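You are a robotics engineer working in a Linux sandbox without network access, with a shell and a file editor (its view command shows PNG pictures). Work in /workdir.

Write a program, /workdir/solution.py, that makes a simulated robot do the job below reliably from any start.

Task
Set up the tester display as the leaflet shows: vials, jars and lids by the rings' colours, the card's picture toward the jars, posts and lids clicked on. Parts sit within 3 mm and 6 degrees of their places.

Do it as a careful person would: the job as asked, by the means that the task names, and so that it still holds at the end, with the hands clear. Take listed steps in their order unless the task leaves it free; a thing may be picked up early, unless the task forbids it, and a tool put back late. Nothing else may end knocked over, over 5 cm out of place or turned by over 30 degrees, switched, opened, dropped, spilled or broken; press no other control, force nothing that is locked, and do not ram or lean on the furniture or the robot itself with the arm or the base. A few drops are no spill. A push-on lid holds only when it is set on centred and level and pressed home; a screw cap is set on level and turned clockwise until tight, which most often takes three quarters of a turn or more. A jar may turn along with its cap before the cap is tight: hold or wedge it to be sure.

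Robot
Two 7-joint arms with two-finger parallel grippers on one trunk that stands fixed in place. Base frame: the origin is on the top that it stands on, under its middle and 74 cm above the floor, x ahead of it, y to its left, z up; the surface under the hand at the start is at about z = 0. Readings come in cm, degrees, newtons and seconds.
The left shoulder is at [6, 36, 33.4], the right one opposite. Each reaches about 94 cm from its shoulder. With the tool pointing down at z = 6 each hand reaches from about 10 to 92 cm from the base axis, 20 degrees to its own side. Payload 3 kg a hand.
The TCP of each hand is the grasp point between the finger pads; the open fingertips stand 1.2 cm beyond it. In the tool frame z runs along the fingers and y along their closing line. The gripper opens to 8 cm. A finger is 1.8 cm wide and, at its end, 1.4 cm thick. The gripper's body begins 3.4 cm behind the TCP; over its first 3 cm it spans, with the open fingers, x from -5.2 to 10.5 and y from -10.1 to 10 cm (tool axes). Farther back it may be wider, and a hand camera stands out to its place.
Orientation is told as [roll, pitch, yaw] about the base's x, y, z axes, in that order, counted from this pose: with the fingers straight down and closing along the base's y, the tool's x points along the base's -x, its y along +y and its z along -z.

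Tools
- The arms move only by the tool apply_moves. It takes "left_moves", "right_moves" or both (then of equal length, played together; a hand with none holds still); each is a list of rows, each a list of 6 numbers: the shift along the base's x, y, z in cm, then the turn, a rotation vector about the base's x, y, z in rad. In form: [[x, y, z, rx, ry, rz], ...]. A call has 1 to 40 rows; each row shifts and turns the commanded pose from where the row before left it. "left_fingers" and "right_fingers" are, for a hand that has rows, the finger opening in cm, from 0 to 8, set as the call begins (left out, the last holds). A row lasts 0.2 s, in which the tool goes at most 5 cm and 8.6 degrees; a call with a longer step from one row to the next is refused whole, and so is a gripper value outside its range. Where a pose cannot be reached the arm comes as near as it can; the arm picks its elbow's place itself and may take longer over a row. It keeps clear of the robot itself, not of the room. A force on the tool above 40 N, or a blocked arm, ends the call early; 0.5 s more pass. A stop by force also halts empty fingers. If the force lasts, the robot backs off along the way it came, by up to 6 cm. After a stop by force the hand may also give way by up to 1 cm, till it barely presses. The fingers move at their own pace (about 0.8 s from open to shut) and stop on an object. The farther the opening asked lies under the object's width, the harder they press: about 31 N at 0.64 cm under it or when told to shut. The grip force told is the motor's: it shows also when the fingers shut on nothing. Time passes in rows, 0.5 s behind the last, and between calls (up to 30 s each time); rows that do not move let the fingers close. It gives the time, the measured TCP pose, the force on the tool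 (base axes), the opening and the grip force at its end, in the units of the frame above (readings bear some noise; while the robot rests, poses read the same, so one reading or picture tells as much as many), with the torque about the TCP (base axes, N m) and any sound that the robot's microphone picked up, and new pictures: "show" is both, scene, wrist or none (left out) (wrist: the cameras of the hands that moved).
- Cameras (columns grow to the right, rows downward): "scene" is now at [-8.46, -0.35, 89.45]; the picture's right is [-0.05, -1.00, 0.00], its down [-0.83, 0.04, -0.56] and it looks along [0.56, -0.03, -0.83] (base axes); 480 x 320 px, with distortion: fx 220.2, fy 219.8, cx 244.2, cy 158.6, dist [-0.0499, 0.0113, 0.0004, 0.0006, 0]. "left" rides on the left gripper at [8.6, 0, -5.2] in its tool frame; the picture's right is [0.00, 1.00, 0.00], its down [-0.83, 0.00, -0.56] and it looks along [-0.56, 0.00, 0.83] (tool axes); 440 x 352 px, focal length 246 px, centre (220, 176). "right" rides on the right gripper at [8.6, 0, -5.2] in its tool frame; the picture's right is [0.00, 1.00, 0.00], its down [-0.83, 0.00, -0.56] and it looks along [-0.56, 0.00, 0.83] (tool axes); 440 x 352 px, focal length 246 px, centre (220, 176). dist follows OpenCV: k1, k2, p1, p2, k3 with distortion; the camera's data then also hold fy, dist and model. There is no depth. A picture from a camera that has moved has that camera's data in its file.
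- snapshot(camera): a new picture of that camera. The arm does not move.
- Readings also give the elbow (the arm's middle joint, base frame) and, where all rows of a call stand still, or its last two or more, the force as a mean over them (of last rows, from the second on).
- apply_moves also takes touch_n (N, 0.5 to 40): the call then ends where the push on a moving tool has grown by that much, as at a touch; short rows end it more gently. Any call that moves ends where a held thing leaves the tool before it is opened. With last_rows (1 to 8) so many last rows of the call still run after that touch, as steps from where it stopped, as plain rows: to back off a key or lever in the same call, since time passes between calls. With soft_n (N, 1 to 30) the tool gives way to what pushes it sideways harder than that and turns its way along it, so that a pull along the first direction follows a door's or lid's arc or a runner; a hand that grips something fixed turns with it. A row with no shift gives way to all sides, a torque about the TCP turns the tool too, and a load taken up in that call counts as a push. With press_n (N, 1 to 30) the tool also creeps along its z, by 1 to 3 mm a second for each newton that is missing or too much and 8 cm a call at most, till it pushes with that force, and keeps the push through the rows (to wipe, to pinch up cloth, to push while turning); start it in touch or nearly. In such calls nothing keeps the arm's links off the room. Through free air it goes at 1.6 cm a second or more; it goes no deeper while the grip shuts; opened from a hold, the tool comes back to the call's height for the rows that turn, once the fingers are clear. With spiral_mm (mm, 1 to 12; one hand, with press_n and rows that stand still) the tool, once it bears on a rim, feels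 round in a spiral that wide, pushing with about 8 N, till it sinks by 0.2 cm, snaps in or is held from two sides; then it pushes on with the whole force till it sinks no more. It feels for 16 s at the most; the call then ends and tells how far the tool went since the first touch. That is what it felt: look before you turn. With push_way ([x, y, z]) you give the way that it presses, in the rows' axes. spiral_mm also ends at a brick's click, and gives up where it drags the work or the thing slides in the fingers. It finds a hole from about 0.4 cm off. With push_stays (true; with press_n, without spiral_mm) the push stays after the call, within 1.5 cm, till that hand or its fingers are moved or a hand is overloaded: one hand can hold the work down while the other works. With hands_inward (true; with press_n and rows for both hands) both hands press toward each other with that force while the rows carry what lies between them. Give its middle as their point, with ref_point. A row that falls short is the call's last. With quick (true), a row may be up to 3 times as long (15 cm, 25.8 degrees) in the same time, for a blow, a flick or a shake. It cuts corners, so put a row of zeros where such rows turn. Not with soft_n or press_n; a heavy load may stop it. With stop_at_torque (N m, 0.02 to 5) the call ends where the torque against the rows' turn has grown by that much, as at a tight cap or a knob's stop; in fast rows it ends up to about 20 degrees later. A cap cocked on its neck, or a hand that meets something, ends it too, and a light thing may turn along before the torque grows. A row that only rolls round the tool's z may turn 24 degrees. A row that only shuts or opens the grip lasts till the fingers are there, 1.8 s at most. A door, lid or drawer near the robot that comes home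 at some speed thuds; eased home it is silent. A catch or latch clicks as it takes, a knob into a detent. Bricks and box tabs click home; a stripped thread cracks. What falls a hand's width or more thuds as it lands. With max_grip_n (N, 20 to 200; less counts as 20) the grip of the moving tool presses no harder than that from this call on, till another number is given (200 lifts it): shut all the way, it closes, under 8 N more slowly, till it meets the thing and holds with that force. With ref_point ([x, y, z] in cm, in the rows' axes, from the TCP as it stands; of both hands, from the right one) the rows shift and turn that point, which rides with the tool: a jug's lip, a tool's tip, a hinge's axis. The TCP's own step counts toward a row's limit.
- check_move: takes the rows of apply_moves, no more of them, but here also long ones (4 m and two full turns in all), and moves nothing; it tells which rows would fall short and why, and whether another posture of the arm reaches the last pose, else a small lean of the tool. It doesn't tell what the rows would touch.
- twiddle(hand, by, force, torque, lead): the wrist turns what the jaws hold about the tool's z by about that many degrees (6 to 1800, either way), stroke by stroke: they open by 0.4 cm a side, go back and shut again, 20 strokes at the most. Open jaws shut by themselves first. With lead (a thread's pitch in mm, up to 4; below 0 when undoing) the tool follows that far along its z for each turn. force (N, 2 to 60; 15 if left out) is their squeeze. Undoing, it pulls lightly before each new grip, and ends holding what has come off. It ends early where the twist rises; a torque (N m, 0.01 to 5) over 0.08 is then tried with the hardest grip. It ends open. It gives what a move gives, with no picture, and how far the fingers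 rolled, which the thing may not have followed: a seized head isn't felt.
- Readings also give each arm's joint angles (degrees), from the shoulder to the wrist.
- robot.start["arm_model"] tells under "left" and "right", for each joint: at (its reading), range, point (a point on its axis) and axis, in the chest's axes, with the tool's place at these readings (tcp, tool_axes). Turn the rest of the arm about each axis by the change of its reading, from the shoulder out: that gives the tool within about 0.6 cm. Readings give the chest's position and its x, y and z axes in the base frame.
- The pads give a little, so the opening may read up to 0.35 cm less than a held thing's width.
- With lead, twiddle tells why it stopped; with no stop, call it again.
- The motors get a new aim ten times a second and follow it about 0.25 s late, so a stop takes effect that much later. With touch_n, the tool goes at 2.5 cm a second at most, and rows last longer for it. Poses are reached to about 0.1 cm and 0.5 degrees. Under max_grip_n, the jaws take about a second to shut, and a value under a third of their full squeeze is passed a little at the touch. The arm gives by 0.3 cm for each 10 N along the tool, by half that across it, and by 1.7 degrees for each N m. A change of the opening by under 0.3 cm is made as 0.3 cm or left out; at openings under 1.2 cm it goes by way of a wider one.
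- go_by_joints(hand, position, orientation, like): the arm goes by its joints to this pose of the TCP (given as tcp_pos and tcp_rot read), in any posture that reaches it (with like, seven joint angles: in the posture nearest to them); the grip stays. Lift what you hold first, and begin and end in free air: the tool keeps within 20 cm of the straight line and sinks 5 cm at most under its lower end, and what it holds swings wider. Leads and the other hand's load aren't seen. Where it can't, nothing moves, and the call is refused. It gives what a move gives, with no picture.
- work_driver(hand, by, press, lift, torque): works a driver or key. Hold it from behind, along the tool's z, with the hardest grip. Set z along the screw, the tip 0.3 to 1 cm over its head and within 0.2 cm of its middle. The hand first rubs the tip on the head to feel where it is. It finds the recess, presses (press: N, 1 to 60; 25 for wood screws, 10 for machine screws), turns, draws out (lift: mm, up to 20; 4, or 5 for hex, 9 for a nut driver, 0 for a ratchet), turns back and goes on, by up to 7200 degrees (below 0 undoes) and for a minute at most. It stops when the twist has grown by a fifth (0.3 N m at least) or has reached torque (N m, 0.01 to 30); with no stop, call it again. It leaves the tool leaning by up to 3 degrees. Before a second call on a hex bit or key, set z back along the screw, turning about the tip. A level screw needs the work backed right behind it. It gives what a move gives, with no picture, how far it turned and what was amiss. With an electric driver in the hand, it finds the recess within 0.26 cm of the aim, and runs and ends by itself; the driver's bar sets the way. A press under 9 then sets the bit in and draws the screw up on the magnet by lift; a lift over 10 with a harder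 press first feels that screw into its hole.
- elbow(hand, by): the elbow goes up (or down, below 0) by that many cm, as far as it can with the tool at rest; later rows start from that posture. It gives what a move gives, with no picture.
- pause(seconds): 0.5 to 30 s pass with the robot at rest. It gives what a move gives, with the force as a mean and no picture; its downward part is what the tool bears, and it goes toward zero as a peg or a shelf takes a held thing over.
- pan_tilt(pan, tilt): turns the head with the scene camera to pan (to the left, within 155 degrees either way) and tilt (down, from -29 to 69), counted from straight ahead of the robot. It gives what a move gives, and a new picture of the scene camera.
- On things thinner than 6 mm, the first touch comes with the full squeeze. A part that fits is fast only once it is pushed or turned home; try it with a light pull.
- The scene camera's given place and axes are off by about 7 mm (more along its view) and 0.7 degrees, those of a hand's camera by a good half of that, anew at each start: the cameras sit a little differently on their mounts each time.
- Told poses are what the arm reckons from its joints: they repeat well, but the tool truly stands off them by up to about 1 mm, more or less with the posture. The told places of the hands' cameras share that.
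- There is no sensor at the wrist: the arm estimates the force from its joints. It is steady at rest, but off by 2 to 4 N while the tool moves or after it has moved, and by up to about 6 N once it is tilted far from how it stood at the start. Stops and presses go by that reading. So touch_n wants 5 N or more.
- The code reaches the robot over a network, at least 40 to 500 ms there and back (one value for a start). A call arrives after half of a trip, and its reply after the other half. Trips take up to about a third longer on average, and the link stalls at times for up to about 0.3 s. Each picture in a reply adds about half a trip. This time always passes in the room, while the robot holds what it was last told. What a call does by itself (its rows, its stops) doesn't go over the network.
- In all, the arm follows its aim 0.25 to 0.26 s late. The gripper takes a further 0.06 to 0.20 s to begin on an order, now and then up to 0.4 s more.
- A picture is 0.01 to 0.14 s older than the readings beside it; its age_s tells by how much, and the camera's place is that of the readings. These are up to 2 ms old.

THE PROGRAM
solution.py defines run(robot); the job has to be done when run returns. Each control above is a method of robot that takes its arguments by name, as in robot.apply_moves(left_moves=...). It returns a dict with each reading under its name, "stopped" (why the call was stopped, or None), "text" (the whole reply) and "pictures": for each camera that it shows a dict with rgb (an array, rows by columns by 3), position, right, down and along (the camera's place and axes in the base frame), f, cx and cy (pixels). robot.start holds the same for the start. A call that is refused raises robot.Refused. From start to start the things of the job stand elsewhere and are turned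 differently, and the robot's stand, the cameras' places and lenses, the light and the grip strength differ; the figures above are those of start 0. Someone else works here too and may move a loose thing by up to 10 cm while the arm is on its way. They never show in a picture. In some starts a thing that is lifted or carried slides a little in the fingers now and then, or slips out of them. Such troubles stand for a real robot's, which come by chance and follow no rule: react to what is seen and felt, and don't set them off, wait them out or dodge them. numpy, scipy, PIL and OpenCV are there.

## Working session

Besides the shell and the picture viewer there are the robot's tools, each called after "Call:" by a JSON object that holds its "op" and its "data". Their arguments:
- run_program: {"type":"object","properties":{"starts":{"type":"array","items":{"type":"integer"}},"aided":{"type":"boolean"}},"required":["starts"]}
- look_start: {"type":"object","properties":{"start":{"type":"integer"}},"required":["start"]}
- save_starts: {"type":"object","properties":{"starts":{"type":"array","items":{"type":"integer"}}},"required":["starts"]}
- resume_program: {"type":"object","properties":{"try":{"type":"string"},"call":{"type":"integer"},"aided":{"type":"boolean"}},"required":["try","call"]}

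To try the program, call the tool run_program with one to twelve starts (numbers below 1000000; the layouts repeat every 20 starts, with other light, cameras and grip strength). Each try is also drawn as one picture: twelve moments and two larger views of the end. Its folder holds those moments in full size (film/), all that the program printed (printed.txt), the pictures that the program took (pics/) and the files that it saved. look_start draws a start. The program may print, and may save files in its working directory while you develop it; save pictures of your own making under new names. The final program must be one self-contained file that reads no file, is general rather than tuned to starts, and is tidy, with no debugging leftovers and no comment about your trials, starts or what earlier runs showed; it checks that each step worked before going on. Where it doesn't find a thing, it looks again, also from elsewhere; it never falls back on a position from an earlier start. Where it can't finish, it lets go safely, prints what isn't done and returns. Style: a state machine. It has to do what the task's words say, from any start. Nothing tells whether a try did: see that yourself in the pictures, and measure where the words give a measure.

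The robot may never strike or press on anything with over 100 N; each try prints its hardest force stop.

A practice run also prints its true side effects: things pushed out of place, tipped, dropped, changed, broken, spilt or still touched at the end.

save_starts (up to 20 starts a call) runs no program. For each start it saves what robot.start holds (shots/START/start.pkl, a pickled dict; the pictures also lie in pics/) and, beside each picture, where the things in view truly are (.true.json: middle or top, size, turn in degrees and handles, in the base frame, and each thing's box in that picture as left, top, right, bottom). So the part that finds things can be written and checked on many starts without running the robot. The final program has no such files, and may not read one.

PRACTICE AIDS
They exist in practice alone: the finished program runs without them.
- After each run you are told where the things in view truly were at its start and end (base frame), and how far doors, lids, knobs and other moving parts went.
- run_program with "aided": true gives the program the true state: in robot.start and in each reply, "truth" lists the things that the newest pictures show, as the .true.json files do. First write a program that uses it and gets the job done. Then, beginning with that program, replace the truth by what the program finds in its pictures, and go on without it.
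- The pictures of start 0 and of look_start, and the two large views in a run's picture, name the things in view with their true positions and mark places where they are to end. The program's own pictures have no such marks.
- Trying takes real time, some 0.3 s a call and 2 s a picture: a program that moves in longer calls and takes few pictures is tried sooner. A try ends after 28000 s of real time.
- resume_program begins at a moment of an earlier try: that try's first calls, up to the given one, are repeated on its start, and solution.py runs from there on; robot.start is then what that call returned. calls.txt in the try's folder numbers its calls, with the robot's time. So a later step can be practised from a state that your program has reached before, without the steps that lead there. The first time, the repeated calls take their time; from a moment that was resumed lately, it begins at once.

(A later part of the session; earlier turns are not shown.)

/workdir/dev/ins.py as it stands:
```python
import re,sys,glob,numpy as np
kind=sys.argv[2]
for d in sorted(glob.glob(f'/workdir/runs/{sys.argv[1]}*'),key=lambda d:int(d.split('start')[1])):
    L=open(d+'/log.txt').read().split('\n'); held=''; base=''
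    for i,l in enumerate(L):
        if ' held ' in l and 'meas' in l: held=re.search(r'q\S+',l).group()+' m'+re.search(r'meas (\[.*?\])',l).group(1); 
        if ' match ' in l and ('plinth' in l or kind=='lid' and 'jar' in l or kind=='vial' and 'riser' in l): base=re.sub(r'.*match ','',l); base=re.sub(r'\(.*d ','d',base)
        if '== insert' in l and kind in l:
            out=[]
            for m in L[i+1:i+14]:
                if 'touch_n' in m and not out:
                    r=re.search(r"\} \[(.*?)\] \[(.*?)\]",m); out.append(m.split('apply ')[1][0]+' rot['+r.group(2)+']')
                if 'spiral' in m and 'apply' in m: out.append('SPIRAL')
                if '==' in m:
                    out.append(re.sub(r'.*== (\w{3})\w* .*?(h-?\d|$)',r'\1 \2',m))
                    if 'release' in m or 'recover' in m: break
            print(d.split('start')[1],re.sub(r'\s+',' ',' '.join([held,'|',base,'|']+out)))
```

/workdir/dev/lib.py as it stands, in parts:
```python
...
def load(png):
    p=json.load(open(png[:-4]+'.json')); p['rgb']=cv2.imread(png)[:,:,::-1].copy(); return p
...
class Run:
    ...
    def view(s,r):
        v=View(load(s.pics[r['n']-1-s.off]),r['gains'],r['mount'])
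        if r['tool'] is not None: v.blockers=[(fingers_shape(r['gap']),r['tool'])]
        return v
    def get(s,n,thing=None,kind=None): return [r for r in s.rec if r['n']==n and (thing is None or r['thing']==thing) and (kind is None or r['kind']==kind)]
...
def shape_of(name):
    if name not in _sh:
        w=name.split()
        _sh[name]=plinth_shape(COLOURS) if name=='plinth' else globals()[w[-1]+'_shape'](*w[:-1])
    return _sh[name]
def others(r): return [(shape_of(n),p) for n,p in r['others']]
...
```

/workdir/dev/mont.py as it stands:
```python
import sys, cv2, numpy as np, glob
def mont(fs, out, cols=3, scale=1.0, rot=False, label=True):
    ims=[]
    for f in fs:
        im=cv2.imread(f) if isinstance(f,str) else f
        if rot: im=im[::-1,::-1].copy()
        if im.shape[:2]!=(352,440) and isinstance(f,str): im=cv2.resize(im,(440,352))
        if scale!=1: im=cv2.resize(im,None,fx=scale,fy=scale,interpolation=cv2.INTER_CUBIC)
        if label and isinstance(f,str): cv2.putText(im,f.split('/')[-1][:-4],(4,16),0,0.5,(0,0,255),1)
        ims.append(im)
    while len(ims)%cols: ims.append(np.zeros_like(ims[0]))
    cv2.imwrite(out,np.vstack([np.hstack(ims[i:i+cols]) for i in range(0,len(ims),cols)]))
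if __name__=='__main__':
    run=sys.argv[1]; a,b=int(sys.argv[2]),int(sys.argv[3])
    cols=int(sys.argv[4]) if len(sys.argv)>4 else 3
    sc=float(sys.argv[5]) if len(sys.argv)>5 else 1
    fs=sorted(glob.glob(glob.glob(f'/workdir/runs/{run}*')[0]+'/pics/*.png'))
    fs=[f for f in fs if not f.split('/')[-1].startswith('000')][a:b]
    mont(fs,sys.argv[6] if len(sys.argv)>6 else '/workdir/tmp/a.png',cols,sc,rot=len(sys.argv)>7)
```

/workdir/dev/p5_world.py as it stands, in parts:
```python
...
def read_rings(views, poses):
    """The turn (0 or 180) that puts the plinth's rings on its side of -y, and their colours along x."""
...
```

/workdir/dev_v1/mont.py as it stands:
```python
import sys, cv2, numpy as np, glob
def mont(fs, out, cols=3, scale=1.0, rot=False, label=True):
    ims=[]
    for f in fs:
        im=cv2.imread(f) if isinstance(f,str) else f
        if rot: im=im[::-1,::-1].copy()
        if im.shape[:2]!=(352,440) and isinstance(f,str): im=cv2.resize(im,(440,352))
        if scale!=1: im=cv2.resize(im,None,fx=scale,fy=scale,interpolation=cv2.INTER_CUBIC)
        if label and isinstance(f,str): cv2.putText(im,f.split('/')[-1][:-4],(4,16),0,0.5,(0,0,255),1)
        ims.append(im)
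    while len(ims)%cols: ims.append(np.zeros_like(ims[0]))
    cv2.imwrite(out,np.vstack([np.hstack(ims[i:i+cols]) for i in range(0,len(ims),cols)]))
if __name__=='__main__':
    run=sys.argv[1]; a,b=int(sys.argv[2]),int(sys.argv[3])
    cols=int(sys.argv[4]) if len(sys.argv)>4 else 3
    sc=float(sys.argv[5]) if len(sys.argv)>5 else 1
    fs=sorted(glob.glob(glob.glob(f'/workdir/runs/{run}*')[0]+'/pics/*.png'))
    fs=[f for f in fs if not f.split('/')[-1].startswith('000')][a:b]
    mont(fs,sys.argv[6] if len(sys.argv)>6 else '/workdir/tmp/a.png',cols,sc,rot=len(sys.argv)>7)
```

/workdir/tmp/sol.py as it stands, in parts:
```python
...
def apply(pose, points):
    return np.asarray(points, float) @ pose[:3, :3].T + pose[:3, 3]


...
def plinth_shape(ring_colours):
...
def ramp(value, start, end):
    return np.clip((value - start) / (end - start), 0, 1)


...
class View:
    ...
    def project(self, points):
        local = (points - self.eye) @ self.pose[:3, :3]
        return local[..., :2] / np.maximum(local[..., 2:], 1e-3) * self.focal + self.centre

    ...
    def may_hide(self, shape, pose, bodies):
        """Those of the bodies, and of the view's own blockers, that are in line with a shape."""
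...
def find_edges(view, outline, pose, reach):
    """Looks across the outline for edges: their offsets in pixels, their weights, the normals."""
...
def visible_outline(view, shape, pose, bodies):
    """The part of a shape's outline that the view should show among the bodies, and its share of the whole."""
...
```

```bash
cd /workdir/dev; sed -i "s/if ' held ' in l and 'meas' in l/if '] \+  held ' != 0 and ']   held ' in l/" ins.py; python3 ins.py 015 lid; python3 ins.py 015 post
```

```text
5 q0.83 m[ 0.13 -0.02 -0.04 0.21 1.19 -0.04] | 67 orange jar q0.84 v0.35 d[ 0.07 -0.01 0.06] | l rot[0.4, -8.1, -93.6] pre h0.24 off [ 0.07 -0.04] rel h0.00 off [ 0.01 -0. ]
5 q0.84 m[ 0.08 -0.01 -0.02 0.05 1.14 -0.05] | 71 purple jar q0.95 v0.40 d[ 0.03 -0.03 0.04] | l rot[0.1, -8.5, -93.7] rec h0.65 off [ 0. -0.01]
5 q0.86 m[ 0.01 -0.04 -0.01 0.5 -0.36 -0.18] | 73 purple jar q0.84 v0.61 d[ 0.06 -0.05 -0.05] | l rot[0.4, -15.1, -33.7] SPIRAL pre h0.09 off [-0.14 0.12] rel h0.09 off [-0.14 0.12]
5 q0.85 m[ 0.04 0.04 -0.02 0.22 0.84 -0.03] | 77 teal jar q0.95 v0.37 d[-0.01 -0.02 0.06] | r rot[-0.3, -8.0, -123.9] rec h0.74 off [0.08 0. ]
5 q0.86 m[ 0.16 -0.04 -0.05 0.02 0.76 0. ] | 81 pink jar q0.92 v0.38 d[-0.03 -0.02 0.07] | l rot[-0.1, -8.2, -93.6] pre h0.16 off [0.1 0.05] rel h0.02 off [0.03 0. ]
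5 q0.87 m[ 0.12 -0.03 -0.07 -0.07 0.76 -0.01] | 85 teal jar q0.91 v0.39 d[-0.02 -0.01 -0.03] | l rot[-0.4, -8.0, -64.2] pre h0.16 off [0.07 0.08] rel h0.04 off [0.04 0.04]
6 q0.92 m[ 0.1 0.01 -0.05 -0.27 1.1 0.04] | 69 purple jar q0.95 v0.40 d[ 0.01 -0.13 0.02] | l rot[0.0, -8.2, -104.3] pre h0.26 off [0.02 0.03] rel h0.08 off [0.05 0.03]
6 q0.94 m[ 0.12 -0.01 0. -0.12 0.84 0.03] | 73 orange jar q0.89 v0.33 d[0.01 0.06 0.08] | l rot[-0.2, -8.2, -74.0] pre h0.12 off [ 0.11 -0.06] rel h-0.20 off [ 0. -0.06]
6 q0.89 m[ 0.14 0.11 -0.02 -0.17 1.18 0.04] | 77 teal jar q0.96 v0.28 d[ 0. -0.04 0.04] | r rot[0.1, -7.8, -133.6] pre h0.18 off [-0.02 0.03] rel h-0.18 off [0.08 0.09]
6 q0.92 m[ 0. -0.02 0. -0.1 0.96 0.04] | 81 pink jar q0.95 v0.36 d[ 0.02 -0.02 0.02] | l rot[-0.1, -8.4, -133.4] pre h0.18 off [ 0.1 -0.01] rel h-0.24 off [0.07 0.06]
7 q0.86 m[ 0.1 -0.02 -0.05 -0.47 1.05 0.1 ] | 87 purple jar q0.98 v0.35 d[-0.03 -0.13 0.04] | l rot[-0.2, -7.9, -75.3] pre h0.19 off [0.04 0.05] rel h0.07 off [0.04 0.02]
7 q0.88 m[ 0.21 -0.03 -0.11 0.03 1.26 -0.01] | 91 orange jar q0.81 v0.30 d[-0. -0.01 0.07] | l rot[0.2, -7.8, -75.7] pre h0.15 off [0.04 0.07] rel h-0.03 off [ 0.03 -0.07]
7 q0.90 m[ 0.07 -0.02 -0.02 0.29 1.43 -0.08] | 95 pink jar q0.95 v0.35 d[-0. 0.01 0.05] | r rot[-0.4, -8.1, -44.9] rec h0.73 off [ 0.05 -0. ]
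7 q0.92 m[ 0.13 0.11 -0.04 -0.23 0.98 0.05] | 96 pink jar q0.97 v0.40 d[-0.06 0.02 -0.01] | r rot[0.0, -8.8, -135.4] pre h0.13 off [ 0.11 -0.01] rel h0.04 off [0.11 0.02]
7 q0.90 m[ 0.07 0.01 -0.08 -0.23 0.64 0.03] | 100 teal jar q0.95 v0.39 d[-0. -0.02 0.03] | r rot[-0.3, -8.2, -45.6] rec h0.69 off [0.13 0.02]
7 q0.85 m[ 0.21 -0.02 -0.07 0.02 1.34 -0.01] | 101 teal jar q0.94 v0.42 d[-0.04 0.08 0.04] | r rot[0.0, -8.3, 118.9] SPIRAL pre h0.17 off [-0.15 -0.26] rel h-0.13 off [-0.07 -0.15]
8 q0.92 m[ 0.1 -0.01 -0.05 0.04 1.28 -0.01] | 71 purple jar q0.94 v0.36 d[-0.06 0.02 0.02] | l rot[0.2, -8.3, 178.0] rec h0.80 off [0.05 0.02]
8 q0.91 m[ 0.13 0.01 -0.03 0.01 0.99 -0.01] | 72 purple jar q0.95 v0.44 d[ 0.06 -0.11 -0.04] | l rot[-0.1, -8.0, -122.0] SPIRAL pre h0.27 off [-0.21 -0.03] rel h0.09 off [-0.08 0.02]
8 q0.90 m[ 0.13 -0.02 -0.05 -0.01 1.03 0.02] | 76 orange jar q0.94 v0.31 d[-0.07 0.01 0.06] | l rot[-0.1, -8.1, -152.5] pre h0.14 off [ 0.14 -0.12] rel h0.03 off [ 0.11 -0.05]
8 q0.83 m[ 0.1 0.07 -0.05 -0.11 1.24 0.05] | 80 pink jar q0.93 v0.37 d[-0.02 -0.09 0.04] | r rot[0.3, -7.9, 178.2] pre h0.17 off [0.05 0.04] rel h0.02 off [0.12 0.02]
8 q0.94 m[-0.01 0.04 0. 0.19 1.02 -0.03] | 84 teal jar q0.99 v0.38 d[-0.02 0.01 0.02] | r rot[-0.1, -8.0, -152.2] pre h0.24 off [0.08 0.09] rel h-0.01 off [0.13 0.1 ]
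9 q0.86 m[ 0.08 0. -0.09 -0.29 0.92 0.09] | 66 orange jar q0.76 v0.32 d[-0.06 0.07 0.05] | l rot[-0.3, -8.0, 177.2] pre h0.18 off [ 0.09 -0.04] rel h0.03 off [ 0.07 -0.04]
9 q0.79 m[ 0.05 -0.01 -0.07 -0.13 0.95 0.04] | 70 purple jar q0.99 v0.34 d[ 0. -0.1 -0. ] | l rot[-0.2, -8.2, -153.0] pre h0.14 off [ 0.04 -0.04] rel h-0.07 off [0.03 0.02]
9 q0.87 m[ 0.05 0. -0.06 -0.04 1.48 0.01] | 74 teal jar q0.86 v0.42 d[-0.01 -0.01 0.03] | r rot[-0.2, -7.9, 177.4] rec h0.74 off [-0. 0.07]
9 q0.85 m[ 0.11 0.13 0.05 0.13 1.47 -0.02] | 75 teal jar q0.88 v0.40 d[0.07 0.07 0.02] | r rot[0.1, -8.9, 117.2] pre h0.13 off [-0.04 -0.02] rel h-0.03 off [ 0.01 -0. ]
9 q0.81 m[ 0.08 -0. -0.07 -0.25 0.8 0.07] | 79 pink jar q0.94 v0.39 d[ 0.02 -0.02 0.04] | l rot[-0.3, -8.1, 177.5] pre h0.14 off [0.11 0.01] rel h-0.23 off [ 0.12 -0.01]
10 q0.80 m[ 0.06 -0.03 -0.13 -0.22 1.36 0.04] | 67 purple jar q1.00 v0.31 d[ 0.09 -0.08 0.04] | l rot[0.5, -8.1, 5.3] rec h0.74 off [ 0.01 -0.12]
10 q0.91 m[ 0.01 -0.03 -0.04 -0.08 1.53 0.01] | 68 purple jar q0.98 v0.33 d[-0.1 0.01 0.02] | l rot[-0.5, -8.5, 170.6] SPIRAL pre h0.18 off [ 0.12 -0.07] rel h0.09 off [ 0.13 -0.03]
10 q0.83 m[ 0.05 -0.03 0.02 -0.2 1.52 0.04] | 72 orange jar q0.85 v0.34 d[ 0.03 -0.03 0.04] | l rot[0.3, -7.9, 5.4] rec h0.73 off [-0.02 0.02]
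10 q0.80 m[ 0.03 0.03 -0.01 -0.05 3.62 -0. ] | 73 orange jar q0.90 v0.30 d[-0.01 -0.02 0.03] | l rot[0.0, -8.7, 35.6] pre h0.21 off [ 0.03 -0.08] rel h0.08 off [-0.03 -0.07]
10 q0.87 m[-0.09 -0.08 0.11 -0.06 0.34 -0.01] | 77 pink jar q0.94 v0.30 d[ 0.02 -0.02 0.06] | r rot[0.2, -8.0, 5.5] rec h0.68 off [0.1 0.02]
10 q0.94 m[ 0.05 0.03 -0.07 0.07 2.63 -0.04] | 78 pink jar q0.97 v0.40 d[ 0.02 -0.06 -0.03] | r rot[0.1, -8.8, -39.6] pre h0.21 off [0.02 0.06] rel h0.06 off [-0.04 0.07]
10 q0.90 m[-0.09 -0.05 0.06 0.05 0.42 0. ] | 82 teal jar q1.00 v0.31 d[ 0.06 -0.09 0.04] | r rot[0.0, -8.1, -23.8] pre h0.11 off [-0. 0.09] rel h0.02 off [-0.04 0.06]
11 q0.81 m[ 0.09 0.02 -0.11 -0.14 1.23 0.02] | 81 purple jar q0.98 v0.32 d[-0.01 -0.02 0.06] | l rot[0.1, -8.1, -118.9] pre h0.14 off [ 0.03 -0.01] rel h0.02 off [-0. 0.01]
11 q0.84 m[ 0.05 -0.05 -0.04 -0. 1.23 -0. ] | 87 teal jar q0.89 v0.36 d[-0.07 -0.02 0.01] | l rot[0.0, -8.3, -118.5] rec h0.80 off [ 0.04 -0.03]
11 q0.88 m[ 0.02 0.04 0. -0.28 1.28 0.06] | 88 teal jar q0.93 v0.33 d[0.04 0.03 0.04] | l rot[-0.1, -8.6, -148.5] SPIRAL pre h0.36 off [-0.18 0.21] rel h0.01 off [-0.08 0.14]
11 q0.86 m[ 0.1 -0.02 -0.03 -0.15 1.22 0.03] | 92 orange jar q0.82 v0.28 d[ 0.01 -0.03 0.08] | l rot[-0.1, -8.1, -88.7] pre h0.15 off [0.02 0.04] rel h-0.07 off [0.03 0.03]
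11 q0.87 m[ 0.13 0.03 0.03 -0.1 0.85 0.01] | 96 pink jar q0.92 v0.41 d[ 0.02 -0.09 0.02] | r rot[0.0, -8.0, -148.9] pre h0.21 off [-0.01 0.06] rel h-0.33 off [0.1 0.09]
4 q0.81 m[-0.09 -0.06 0. 0.08 0.19 -0.11] | 16 plinth q0.98 v0.33 d[ 0.19 -0.01 0.05] | l rot[0.1, 0.0, 169.9] pre h0.15 off [-0.06 -0. ] rel h0.02 off [-0.06 0.01]
4 q0.85 m[-0.31 0.01 0.23 0.2 -1.35 -0.06] | 20 plinth q0.95 v0.62 d[-0.18 -0.03 0.1 ] | r rot[0.0, -0.2, 169.8] rec h0.61 off [-0.02 0.02]
4 q0.77 m[ 0.23 -0.05 -0.12 -0.04 0.45 -0.07] | 21 plinth q0.98 v0.32 d[-0.05 0.05 -0.02] | r rot[0.1, 0.7, -10.3] pre h0.05 off [ 0.11 -0.04] rel h-0.10 off [ 0.12 -0. ]
5 q0.87 m[-0.08 0.01 0.03 0. -0.06 0.38] | 17 plinth q0.96 v0.68 d[-0.08 0.1 0.04] | l rot[-0.1, 0.1, 176.5] pre h0.07 off [0.02 0.04] rel h-0.05 off [ 0.05 -0. ]
5 q0.84 m[-0.03 -0.02 -0.08 -0.05 -0.17 0.45] | 21 plinth q0.99 v0.28 d[-0. 0.07 -0.01] | l rot[-0.3, 0.3, 176.2] pre h0.15 off [-0.06 -0.04] rel h0.00 off [ 0.01 -0.05]
6 q0.84 m[ 0.1 -0.01 0.01 0.14 1.56 -0.08] | 18 plinth q0.99 v0.65 d[-0.1 0.09 0.04] | l rot[0.1, -0.3, 165.8] rec h0.76 off [-0.03 0.06]
6 q0.75 m[-0.02 -0.05 -0.05 0.23 -0.07 -0.09] | 19 plinth q0.98 v0.30 d[-0.02 0.01 0.06] | l rot[0.3, -0.1, -14.1] pre h0.09 off [0.12 0.01] rel h-0.07 off [ 0.23 -0.04]
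6 q0.78 m[ 0.02 0.05 -0.08 -0.48 -0.14 -0.78] | 23 plinth q0.98 v0.27 d[ 0.06 0.12 -0.02] | l rot[-0.4, 0.6, 165.5] pre h0.13 off [-0.1 -0.07] rel h-0.02 off [-0.06 -0.11]
7 q0.81 m[-0.05 0.03 0.04 -0.29 0.92 -0.8 ] | 16 plinth q0.96 v0.65 d[-0.11 0.08 0.04] | l rot[-0.1, -0.2, -166.7] rec h0.93 off [0.08 0.07]
7 q0.75 m[ 0.05 -0.01 -0.05 0.03 0.22 -0.53] | 17 plinth q0.98 v0.35 d[-0.03 -0.01 0.02] | l rot[0.1, 0.1, 13.9] SPIRAL pre h0.03 off [-0.02 0.59] rel h-0.12 off [-0.02 0.55]
7 q0.78 m[-0.08 0.01 -0.08 -0.56 -0.05 -0.8 ] | 21 plinth q0.98 v0.30 d[-0.01 0.1 0.04] | l rot[-0.2, 0.4, -165.4] pre h0.09 off [-0.04 0.01] rel h-0.04 off [ 0.01 -0.03]
8 q0.74 m[-0.07 0.01 -0.04 -0.07 -0.12 0. ] | 15 plinth q0.98 v0.68 d[0.18 0.2 0.04] | l rot[0.1, 0.1, -92.3] rec h0.93 off [0.09 0.06]
8 q0.80 m[-0.01 -0.03 -0.01 0.14 -0.19 -0.02] | 16 plinth q0.98 v0.68 d[-0.03 -0.02 0.03] | l rot[-0.6, 0.0, -92.0] pre h0.02 off [-0.08 -0.08] rel h-0.12 off [-0.07 -0.07]
8 q0.80 m[ 0.04 0.22 -0.04 -0.64 0.02 0.03] | 20 plinth q0.98 v0.69 d[-0.12 -0.25 -0. ] | r rot[0.2, 0.2, 88.0] rec h0.92 off [-0.01 -0.01]
8 q0.77 m[ 0.02 0.05 -0.02 -0.45 0.15 -0.11] | 21 plinth q0.98 v0.69 d[0.1 0. 0.01] | r rot[0.3, -0.1, 87.6] pre h0.01 off [0.06 0.13] rel h-0.11 off [0. 0.12]
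9 q0.84 m[-0.01 -0.01 -0. 0.08 0.21 -0.02] | 18 plinth q0.97 v0.26 d[0.06 0.1 0.05] | l rot[-0.1, -0.1, -93.0] pre h0.13 off [ 0.02 -0.02] rel h-0.01 off [ 0.03 -0.04]
9 q0.70 m[-0.12 0.03 0.04 -0.08 -0.9 -0.06] | 22 plinth q0.97 v0.63 d[ 0.02 -0.01 0.01] | l rot[-0.4, 0.0, -92.9] pre h-0.02 off [ 0.02 -0.07] rel h-0.19 off [ 0. -0.09]
10 q0.74 m[-0.04 -0.13 0.04 0.09 0.54 -0.09] | 17 plinth q0.98 v0.67 d[-0.2 -0.03 0.05] | l rot[-0.1, 0.1, -84.5] pre h0.05 off [ 0.08 -0.01] rel h-0.08 off [ 0.11 -0.04]
10 q0.72 m[ 0.13 -0.07 -0.14 0.09 1.75 -0.07] | 21 plinth q0.98 v0.35 d[-0.02 0.01 0.04] | l rot[0.0, 0.2, -84.7] pre h0.18 off [ 0.04 -0.06] rel h0.06 off [ 0.11 -0.12]
11 q0.79 m[ 0.01 -0.02 -0.08 -0.12 0.42 -0.09] | 19 plinth q0.98 v0.30 d[ 0.05 -0.04 0.2 ] | l rot[0.1, 0.1, 151.1] pre h0.14 off [0.02 0.03] rel h-0.02 off [ 0.03 -0.02]
11 q0.73 m[-0.28 -0.06 0.25 -0.16 -1.55 0.02] | 23 plinth q0.97 v0.67 d[-0.05 0.16 -0.03] | r rot[0.1, 0.3, 151.1] pre h-0.05 off [ 0.06 -0.04] rel h-0.22 off [ 0.06 -0.04]
```

```bash
cd /workdir/dev; cat >> lib.py <<'EOF'
def plinth_of(R):
    r=[r for r in R.rec if r['thing']=='plinth'][0]
    return plinth_shape(read_rings([R.view(r)],[r['pose']])[1])
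def overlay(view,items,sc,centre,size,text=''):
    """items: (shape,pose,blockers)"""
    im=cv2.resize((np.sqrt(view.linear)*255).astype(np.uint8)[:,:,::-1],None,fx=sc,fy=sc,interpolation=cv2.INTER_CUBIC)
    for shape,pose,B in items:
        o=visible_outline(view,shape,pose,view.may_hide(shape,pose,B))[0]
        if not len(o.points): continue
        off,w,n=find_edges(view,o,pose,1.5)
        uv=(view.project(apply(pose,o.points))+.5)*sc-.5
        g=np.minimum(2*w,1)*ramp(np.abs(off),1.3,0.6)
        for u,k in zip(np.clip(uv,-9999,9999),g): cv2.circle(im,tuple(int(round(a)) for a in u),1,(0,int(255*k),int(255*(1-k))),-1)
    im=cv2.getRectSubPix(im,size,(float(centre[0]*sc),float(centre[1]*sc)))
    cv2.putText(im,text,(4,16),0,0.5,(0,0,255),1); return im
EOF
python3 - <<'EOF'
from lib import *
ims=[]
for s,n in ((7,16),(8,15),(8,20),(6,18),(8,16),(7,17)):
    R=Run(f'015_start{s}'); P=plinth_of(R)
    r=R.get(n,'plinth','match')[0]; h=R.get(n,'post','held')[0]; v=R.view(r)
    ims.append(overlay(v,[(P,r['pose'],others(r)),(shape_of('post'),h['pose'],[(P,r['pose'])])],4,(220,170),(560,640),f'{s} {n}'))
mont(ims,'/workdir/tmp/a.png',3)
EOF
```

```text
(no output)
```

View /workdir/tmp/a.png

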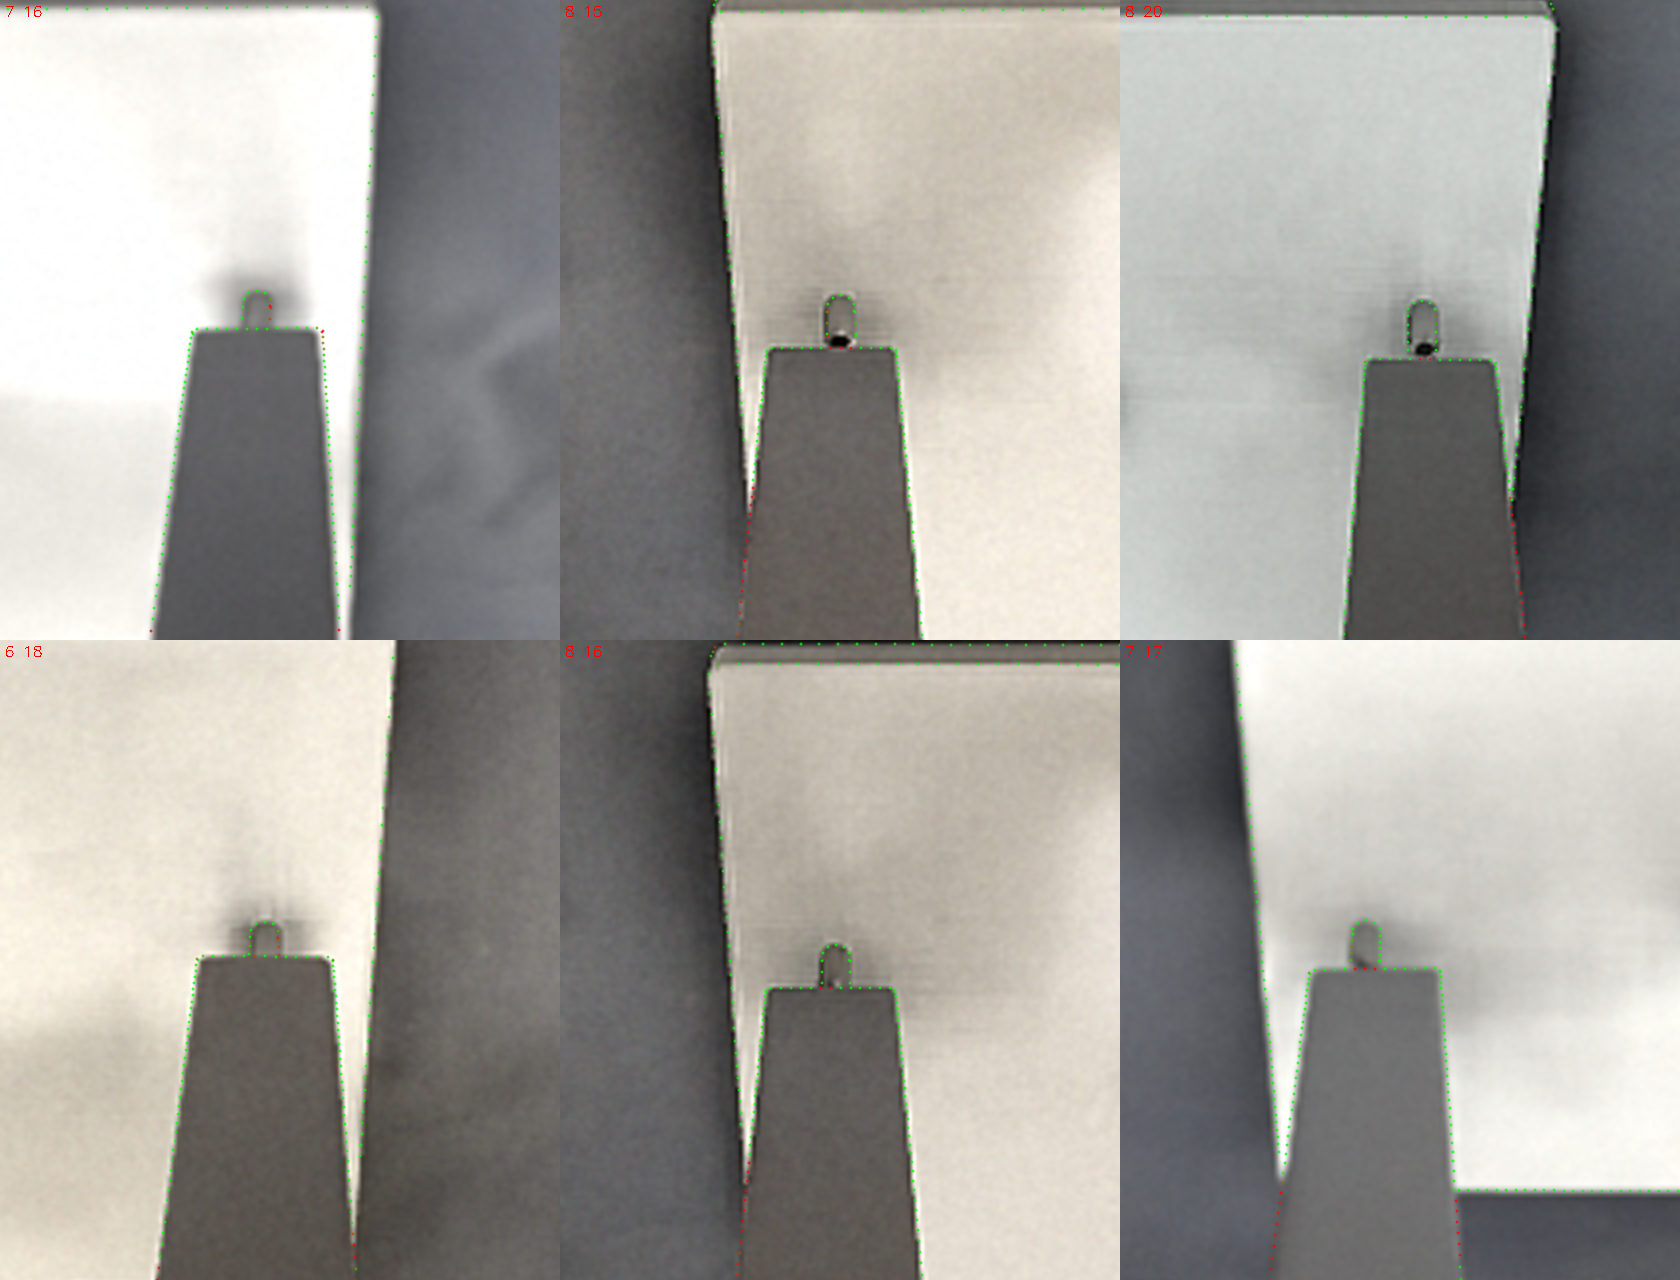

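```bash
cd /workdir/dev; f() { cut -c1-230 | sed 's/J \[.*ez [0-9.]*//'; }; grep -B16 "passed its limit" ../runs/015_start5/log.txt | head -17| f; echo; grep -A8 "spiral" ../runs/015_start8/log.txt | cut -c1-600 | sed 's/J \[.*ez [0-9.]*//' | grep -v match| head -7; grep -n "limit" ../runs/015_start8/log.txt | f; python3 - <<'EOF'
import pickle,glob,numpy as np
A=[];B=[]
for d in glob.glob('/workdir/runs/015*'):
    E=pickle.load(open(d+'/err.pkl','rb'))
    for a,b in zip(E,E[1:]):
        if a[2]=='approach' and b[2]=='grasp' and b[0]-a[0]==2: A.append([*a[3][:3],*b[3][:3]])
        if a[2]=='carry' and b[2]=='insert' and b[0]-a[0]==2: B.append([*a[3][:3],*b[3][:3]])
for X in (A,B):
    X=np.array(X); print(len(X),X.mean(0).round(3),X.std(0).round(3),[np.corrcoef(X[:,i],X[:,i+3])[0,1].round(2) for i in range(3)])
EOF
```

```text
[360   550s r 570]     apply r 6 {'touch_n': 7.0} [52.67, 15.69, 6.12] [-0.3, -8.0, -123.9] F [-0.5, -0.2, 0.3] g 3.67  STOP stopped in row 5 (right hand): the force on the tool changed by as
[360   550s r 570] !! TROUBLE insert teal lid it stands on the rim of its seat
[360   550s r 570] == recover teal lid h0.74 off [0.08 0.  ]
[361   550s r 571]     apply r 1  [52.65, 15.73, 6.13] [0.1, -8.3, -123.9] F [-0.5, 0.1, 0.1] g 3.67   
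[362   551s r 572]     apply r 2  [52.58, 15.66, 7.57] [0.1, -8.3, -123.9] F [-0.5, 0.7, -1.3] g 3.67   
[362   551s r 572] == carry teal lid 
[363   552s r 574]     apply r 3  [52.59, 15.61, 15.52] [0.1, -8.4, -123.9] F [-1.3, 0.3, -0.5] g 3.67   
[364   557s r 580]     apply r 21  [52.62, 15.68, 15.49] [0.2, -8.5, 71.5] F [-0.8, -0.7, -0.3] g 3.67   
[365   558s r 582]     apply r 3  [52.62, 15.7, 7.09] [0.2, -8.5, 71.5] F [-0.5, 0.1, 0.2] g 3.67   
[365   558s r 582] == align teal lid 
[366   558s r 582]     pic 78 right
[366   558s r 583]   held teal lid q0.47 v0.94 meas [ 0.13 -0.05  1.21  0.01 26.23 -0.  ] sd [0.13 0.07 0.11 0.9  1.05 0.93] used [ 0.13 -0.05  1.21  0.01 26.23 -0.  ]
[366   558s r 584]   match 78 plinth q0.92 v0.18 (49.46,10.24,0.01) y176.6 t0.4 d [ 0.11 -0.13 -0.02]
[366   558s r 584]   match 78 teal jar q0.89 v0.30 (52.66,15.50,1.47) y-63.6 t0.5 d [-0.01 -0.04  0.04]
[367   562s r 587]     apply r 5  [52.6, 15.64, 20.98] [0.2, -8.3, 71.5] F [-0.3, 0.1, 0.0] g 3.67   
[368   563s r 589]     apply r 4  [52.28, 14.39, 21.01] [-0.1, -34.0, 71.8] F [-1.1, 0.4, 1.1] g 3.67   
[369   564s r 591]     apply r 5  [52.32, 14.44, 16.97] [0.0, -33.8, 71.8] F [-1.4, 1.0, 0.3] g 3.67  STOP stopped in row 3 (right hand): the force on the tool passed its limit at 43 N (the

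[342   506s r 514]     apply l 1 {'press_n': 10, 'push_way': [0, 0, -1], 'spiral_mm': 3} [50.6, 6.63, 5.55] [0.6, -7.7, -121.6] F [4.9, -0.5, 1.1] g 3.7  STOP stopped in row 1 (left hand): it sank and bears again, or is held from two sides; the commanded pose is now the measured one 
[342   506s r 514]       TEXT t: 506.2 | left_tcp_pos: [50.6, 6.63, 5.55] | left_tcp_rot: [0.6, -7.7, -121.6] | left_wrist_force: [4.9, -0.5, 1.1] | left_mean force: [1.62, 0.37, 7.31] | left_wrist_torque: [0.01, 0.02, 0.02] | left_finger_gap: 3.7 | left_finger_force: 42.3 | left_joint angles: [33.6, 26.6, -0.4, 129.3, 19.1, 24.5, -105.8] | left_elbow: [24.01, 24.09, 57.98] | right_tcp_pos: [42.09, -61.18, 41.95] | right_tcp_rot: [0.1, 0.1, -35.0] | right_wrist_force: [2.0, -0.4, -1.9] | right_mean force: [1.82, -0.28, -1.8] | right_wrist_torque: [0.11, 0.34, -0.09] | right_finger_gap: 2.78 | 
[343   507s r 516]     apply l 3 {'press_n': 2, 'push_way': [0, 0, -1]} [50.62, 6.63, 5.54] [0.5, -7.7, -121.7] F [3.6, -0.7, 1.2] g 3.7   
[343   507s r 516] == press purple lid h0.27 off [-0.21 -0.03]
[344   509s r 519]     apply l 7 {'press_n': 30, 'push_way': [0, 0, -1]} [50.85, 6.66, 5.33] [0.5, -7.7, -121.7] F [-2.6, 5.6, 30.2] g 3.7   HEARD snap
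[345   511s r 522]     apply l 4 {'press_n': 2, 'push_way': [0, 0, -1]} [50.75, 6.68, 5.36] [0.6, -7.6, -121.6] F [4.6, 1.3, 2.7] g 3.7   
[345   511s r 522] == release purple lid h0.09 off [-0.08  0.02]
135:[ 72   118s r 118]     apply l 7 {'press_n': 30, 'push_way': [0, 0, -1]} [38.17, 5.43, 7.3] [-0.4, 0.0, -92.0] F [-0.5, -1.1, -0.7] g 1.8  STOP stopped in row 3 (left hand): the force o
119 [ 0.012 -0.002  0.007  0.01  -0.001  0.001] [0.035 0.035 0.045 0.032 0.033 0.039] [np.float64(0.31), np.float64(0.31), np.float64(0.32)]
125 [0.008 0.006 0.    0.004 0.007 0.002] [0.057 0.059 0.044 0.054 0.057 0.044] [np.float64(0.63), np.float64(0.71), np.float64(0.56)]
```

```bash
cd /workdir/dev; sed -n 128,140p ../runs/015_start8/log.txt | cut -c1-330 | sed 's/J \[.*ez [0-9.]*//'; python3 - <<'EOF'
from lib import *
ims=[]
R=Run('015_start5')
for n in (77,78,79):
    im=cv2.imread(R.pics[n-1]); im=cv2.resize(im,None,fx=1.5,fy=1.5,interpolation=cv2.INTER_CUBIC); cv2.putText(im,f'5: {n}',(4,16),0,0.5,(0,0,255),1); ims.append(im)
R=Run('015_start7')
n0=[r['n'] for r in R.rec if r['thing']=='teal vial' and r['kind']=='held']; print(n0)
for n in (n0[-1]-1,n0[-1],n0[-1]+1):
    im=cv2.imread(R.pics[n-1]); im=cv2.resize(im,None,fx=1.5,fy=1.5,interpolation=cv2.INTER_CUBIC); cv2.putText(im,f'7: {n}',(4,16),0,0.5,(0,0,255),1); ims.append(im)
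mont(ims,'/workdir/tmp/a.png',3)
EOF
grep -B9 -A4 "TROUBLE insert teal vial" ../runs/015_start7/log.txt | cut -c1-300 | sed 's/J \[.*ez [0-9.]*//'; grep -B7 -A4 "TROUBLE carry" ../runs/015_start11/log.txt | cut -c1-250 | sed 's/J \[.*ez [0-9.]*//'
```

```text
[ 69   114s r 112]     pic 16 left
[ 69   114s r 112]   held post q0.80 v0.77 meas [-0.01 -0.03 -0.01  0.14 -0.19 -0.02] sd [0.11 0.08 0.09 0.58 0.63 0.77] used [-0.   -0.   -0.    0.02 -0.04 -0.  ]
[ 69   114s r 112]   match 16 plinth q0.98 v0.68 (45.05,-1.78,0.07) y88.0 t0.2 d [-0.03 -0.02  0.03]
[ 69   114s r 112] == insert post 
[ 70   115s r 113]     apply l 1  [38.12, 5.46, 8.72] [-0.2, 0.1, -92.0] F [1.6, -1.3, -1.0] g 1.8   
[ 71   117s r 117]     apply l 7 {'touch_n': 7.0} [38.19, 5.43, 7.44] [-0.6, 0.0, -92.0] F [2.4, -2.2, -1.3] g 1.8  STOP stopped in row 7 (left hand): the force on the tool changed by as much as was asked; the commanded pose now lies on the row's line, as far along as the tool got 
[ 71   117s r 117] == press post h0.02 off [-0.08 -0.08]
[ 72   118s r 118]     apply l 7 {'press_n': 30, 'push_way': [0, 0, -1]} [38.17, 5.43, 7.3] [-0.4, 0.0, -92.0] F [-0.5, -1.1, -0.7] g 1.8  STOP stopped in row 3 (left hand): the force on the tool passed its limit at 40 N (the readings are from after the stop); the commanded pose is now th
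[ 73   120s r 120]     apply l 4 {'press_n': 2, 'push_way': [0, 0, -1]} [38.18, 5.44, 7.3] [-0.4, 0.0, -92.0] F [-1.5, -1.4, -0.1] g 1.8   
[ 73   120s r 120] == release post h-0.12 off [-0.07 -0.07]
[ 74   120s r 121]     apply l 1 {'left_fingers': 2.4} [38.19, 5.44, 7.3] [-0.4, 0.0, -92.0] F [2.3, -1.8, -1.1] g 2.4   
[ 75   122s r 122]     apply l 5  [38.18, 5.39, 16.33] [-0.5, 0.0, -92.0] F [0.1, -2.7, -0.5] g 2.4   
[ 75   122s r 122] == verify post h0.00 off [0. 0.]
[47, 48]
[223   413s r 400]     apply r 1  [55.61, -0.32, 14.53] [0.2, -6.7, -59.9] F [-0.5, 0.2, -0.2] g 1.3   
[224   414s r 401]     apply r 1  [55.62, -0.34, 13.56] [0.3, -6.7, -60.0] F [-0.9, 0.7, -0.8] g 1.3   
[225   414s r 402]     pic 48 right
[225   414s r 402]   held teal vial q0.92 v0.89 meas [ 0.06  0.01 -0.08 -0.03 -0.22  0.01] sd [0.12 0.08 0.12 0.73 0.77 0.93] used [ 0.03  0.01 -0.04 -0.02 -0.11  0.  ]
[225   414s r 402]   match 48 plinth q0.96 v0.42 (52.51,0.37,0.01) y-165.6 t0.2 d [ 0.02 -0.01 -0.  ]
[225   414s r 402]   match 48 riser q0.89 v0.72 (52.88,-0.99,1.46) y-165.0 t0.0 d [-0.01 -0.    0.01]
[225   414s r 402] == insert teal vial 
[226   415s r 403]     apply r 1  [55.62, -0.34, 12.98] [0.3, -6.7, -60.0] F [-0.8, 0.8, -0.9] g 1.3   
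[227   417s r 405]     apply r 8 {'touch_n': 7.0} [55.61, -0.31, 11.8] [0.2, -6.7, -59.9] F [-0.5, 0.3, 0.0] g 0.0  STOP stopped in row 6 (right hand): the held thing left the tool; the commanded pose is now the measured one 
[227   417s r 405] !! TROUBLE insert teal vial it is not in the fingers, which stand 0.00 cm apart
[227   417s r 405] == recover teal vial h0.47 off [-0.05  0.08]
[228   418s r 406]     apply r 1  [55.61, -0.31, 11.8] [0.3, -6.7, -59.9] F [-0.4, 0.4, -0.4] g 0.0   
[229   419s r 407]     apply r 1 {'right_fingers': 2.04} [55.61, -0.31, 11.79] [0.3, -6.7, -59.9] F [-0.3, 0.4, -0.4] g 1.99   
[230   422s r 409]     apply r 12  [55.56, -0.36, 33.99] [0.2, -6.7, -59.9] F [-0.2, -0.7, 0.1] g 1.99   
[276   462s r 446]   match 60 orange jar q0.88 v1.00 (52.04,15.41,0.67) y1.9 t1.0 d [-0.01 -0.03 -0.09]
[276   462s r 446] == grasp orange jar 
[277   464s r 447]     apply l 7 {'touch_n': 9} [52.11, 15.42, 3.09] [0.1, -7.9, -90.0] F [1.1, -1.6, -0.5] g 5.0   
[278   465s r 448]     apply l 1 {'left_fingers': 0.0} [52.01, 15.43, 3.11] [0.2, -7.9, -90.0] F [1.1, -1.2, -0.5] g 3.67   
[279   467s r 450]     apply l 3  [52.01, 15.44, 6.14] [0.2, -7.9, -90.1] F [-0.5, -1.5, -0.3] g 3.81   
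[279   467s r 450] == carry orange jar 
[280   467s r 450]     apply l 6  [52.06, 14.83, 6.12] [0.1, -7.8, -91.5] F [2.2, -1.5, 0.5] g 0.0  STOP stopped in row 1 (left hand): the held thing left the tool; the commanded pose is now the measured one 
[280   467s r 450] !! TROUBLE carry orange jar the left hand was stopped: stopped in row 1 (left hand): the held thing left the tool; the commanded pose is now the measured one
[280   467s r 450] == recover orange jar h2.31 off [-0.34 15.39]
[281   468s r 451]     apply l 1  [52.04, 14.81, 6.11] [0.2, -7.9, -91.5] F [0.9, -1.4, 0.1] g 0.0   
[282   469s r 452]     apply l 1 {'left_fingers': 4.34} [52.03, 14.82, 6.1] [0.2, -7.9, -91.5] F [0.9, -1.5, 0.1] g 4.3   
[283   473s r 454]     apply l 14  [52.04, 14.8, 34.01] [0.2, -7.9, -91.5] F [1.4, -1.6, -1.3] g 4.3   
```

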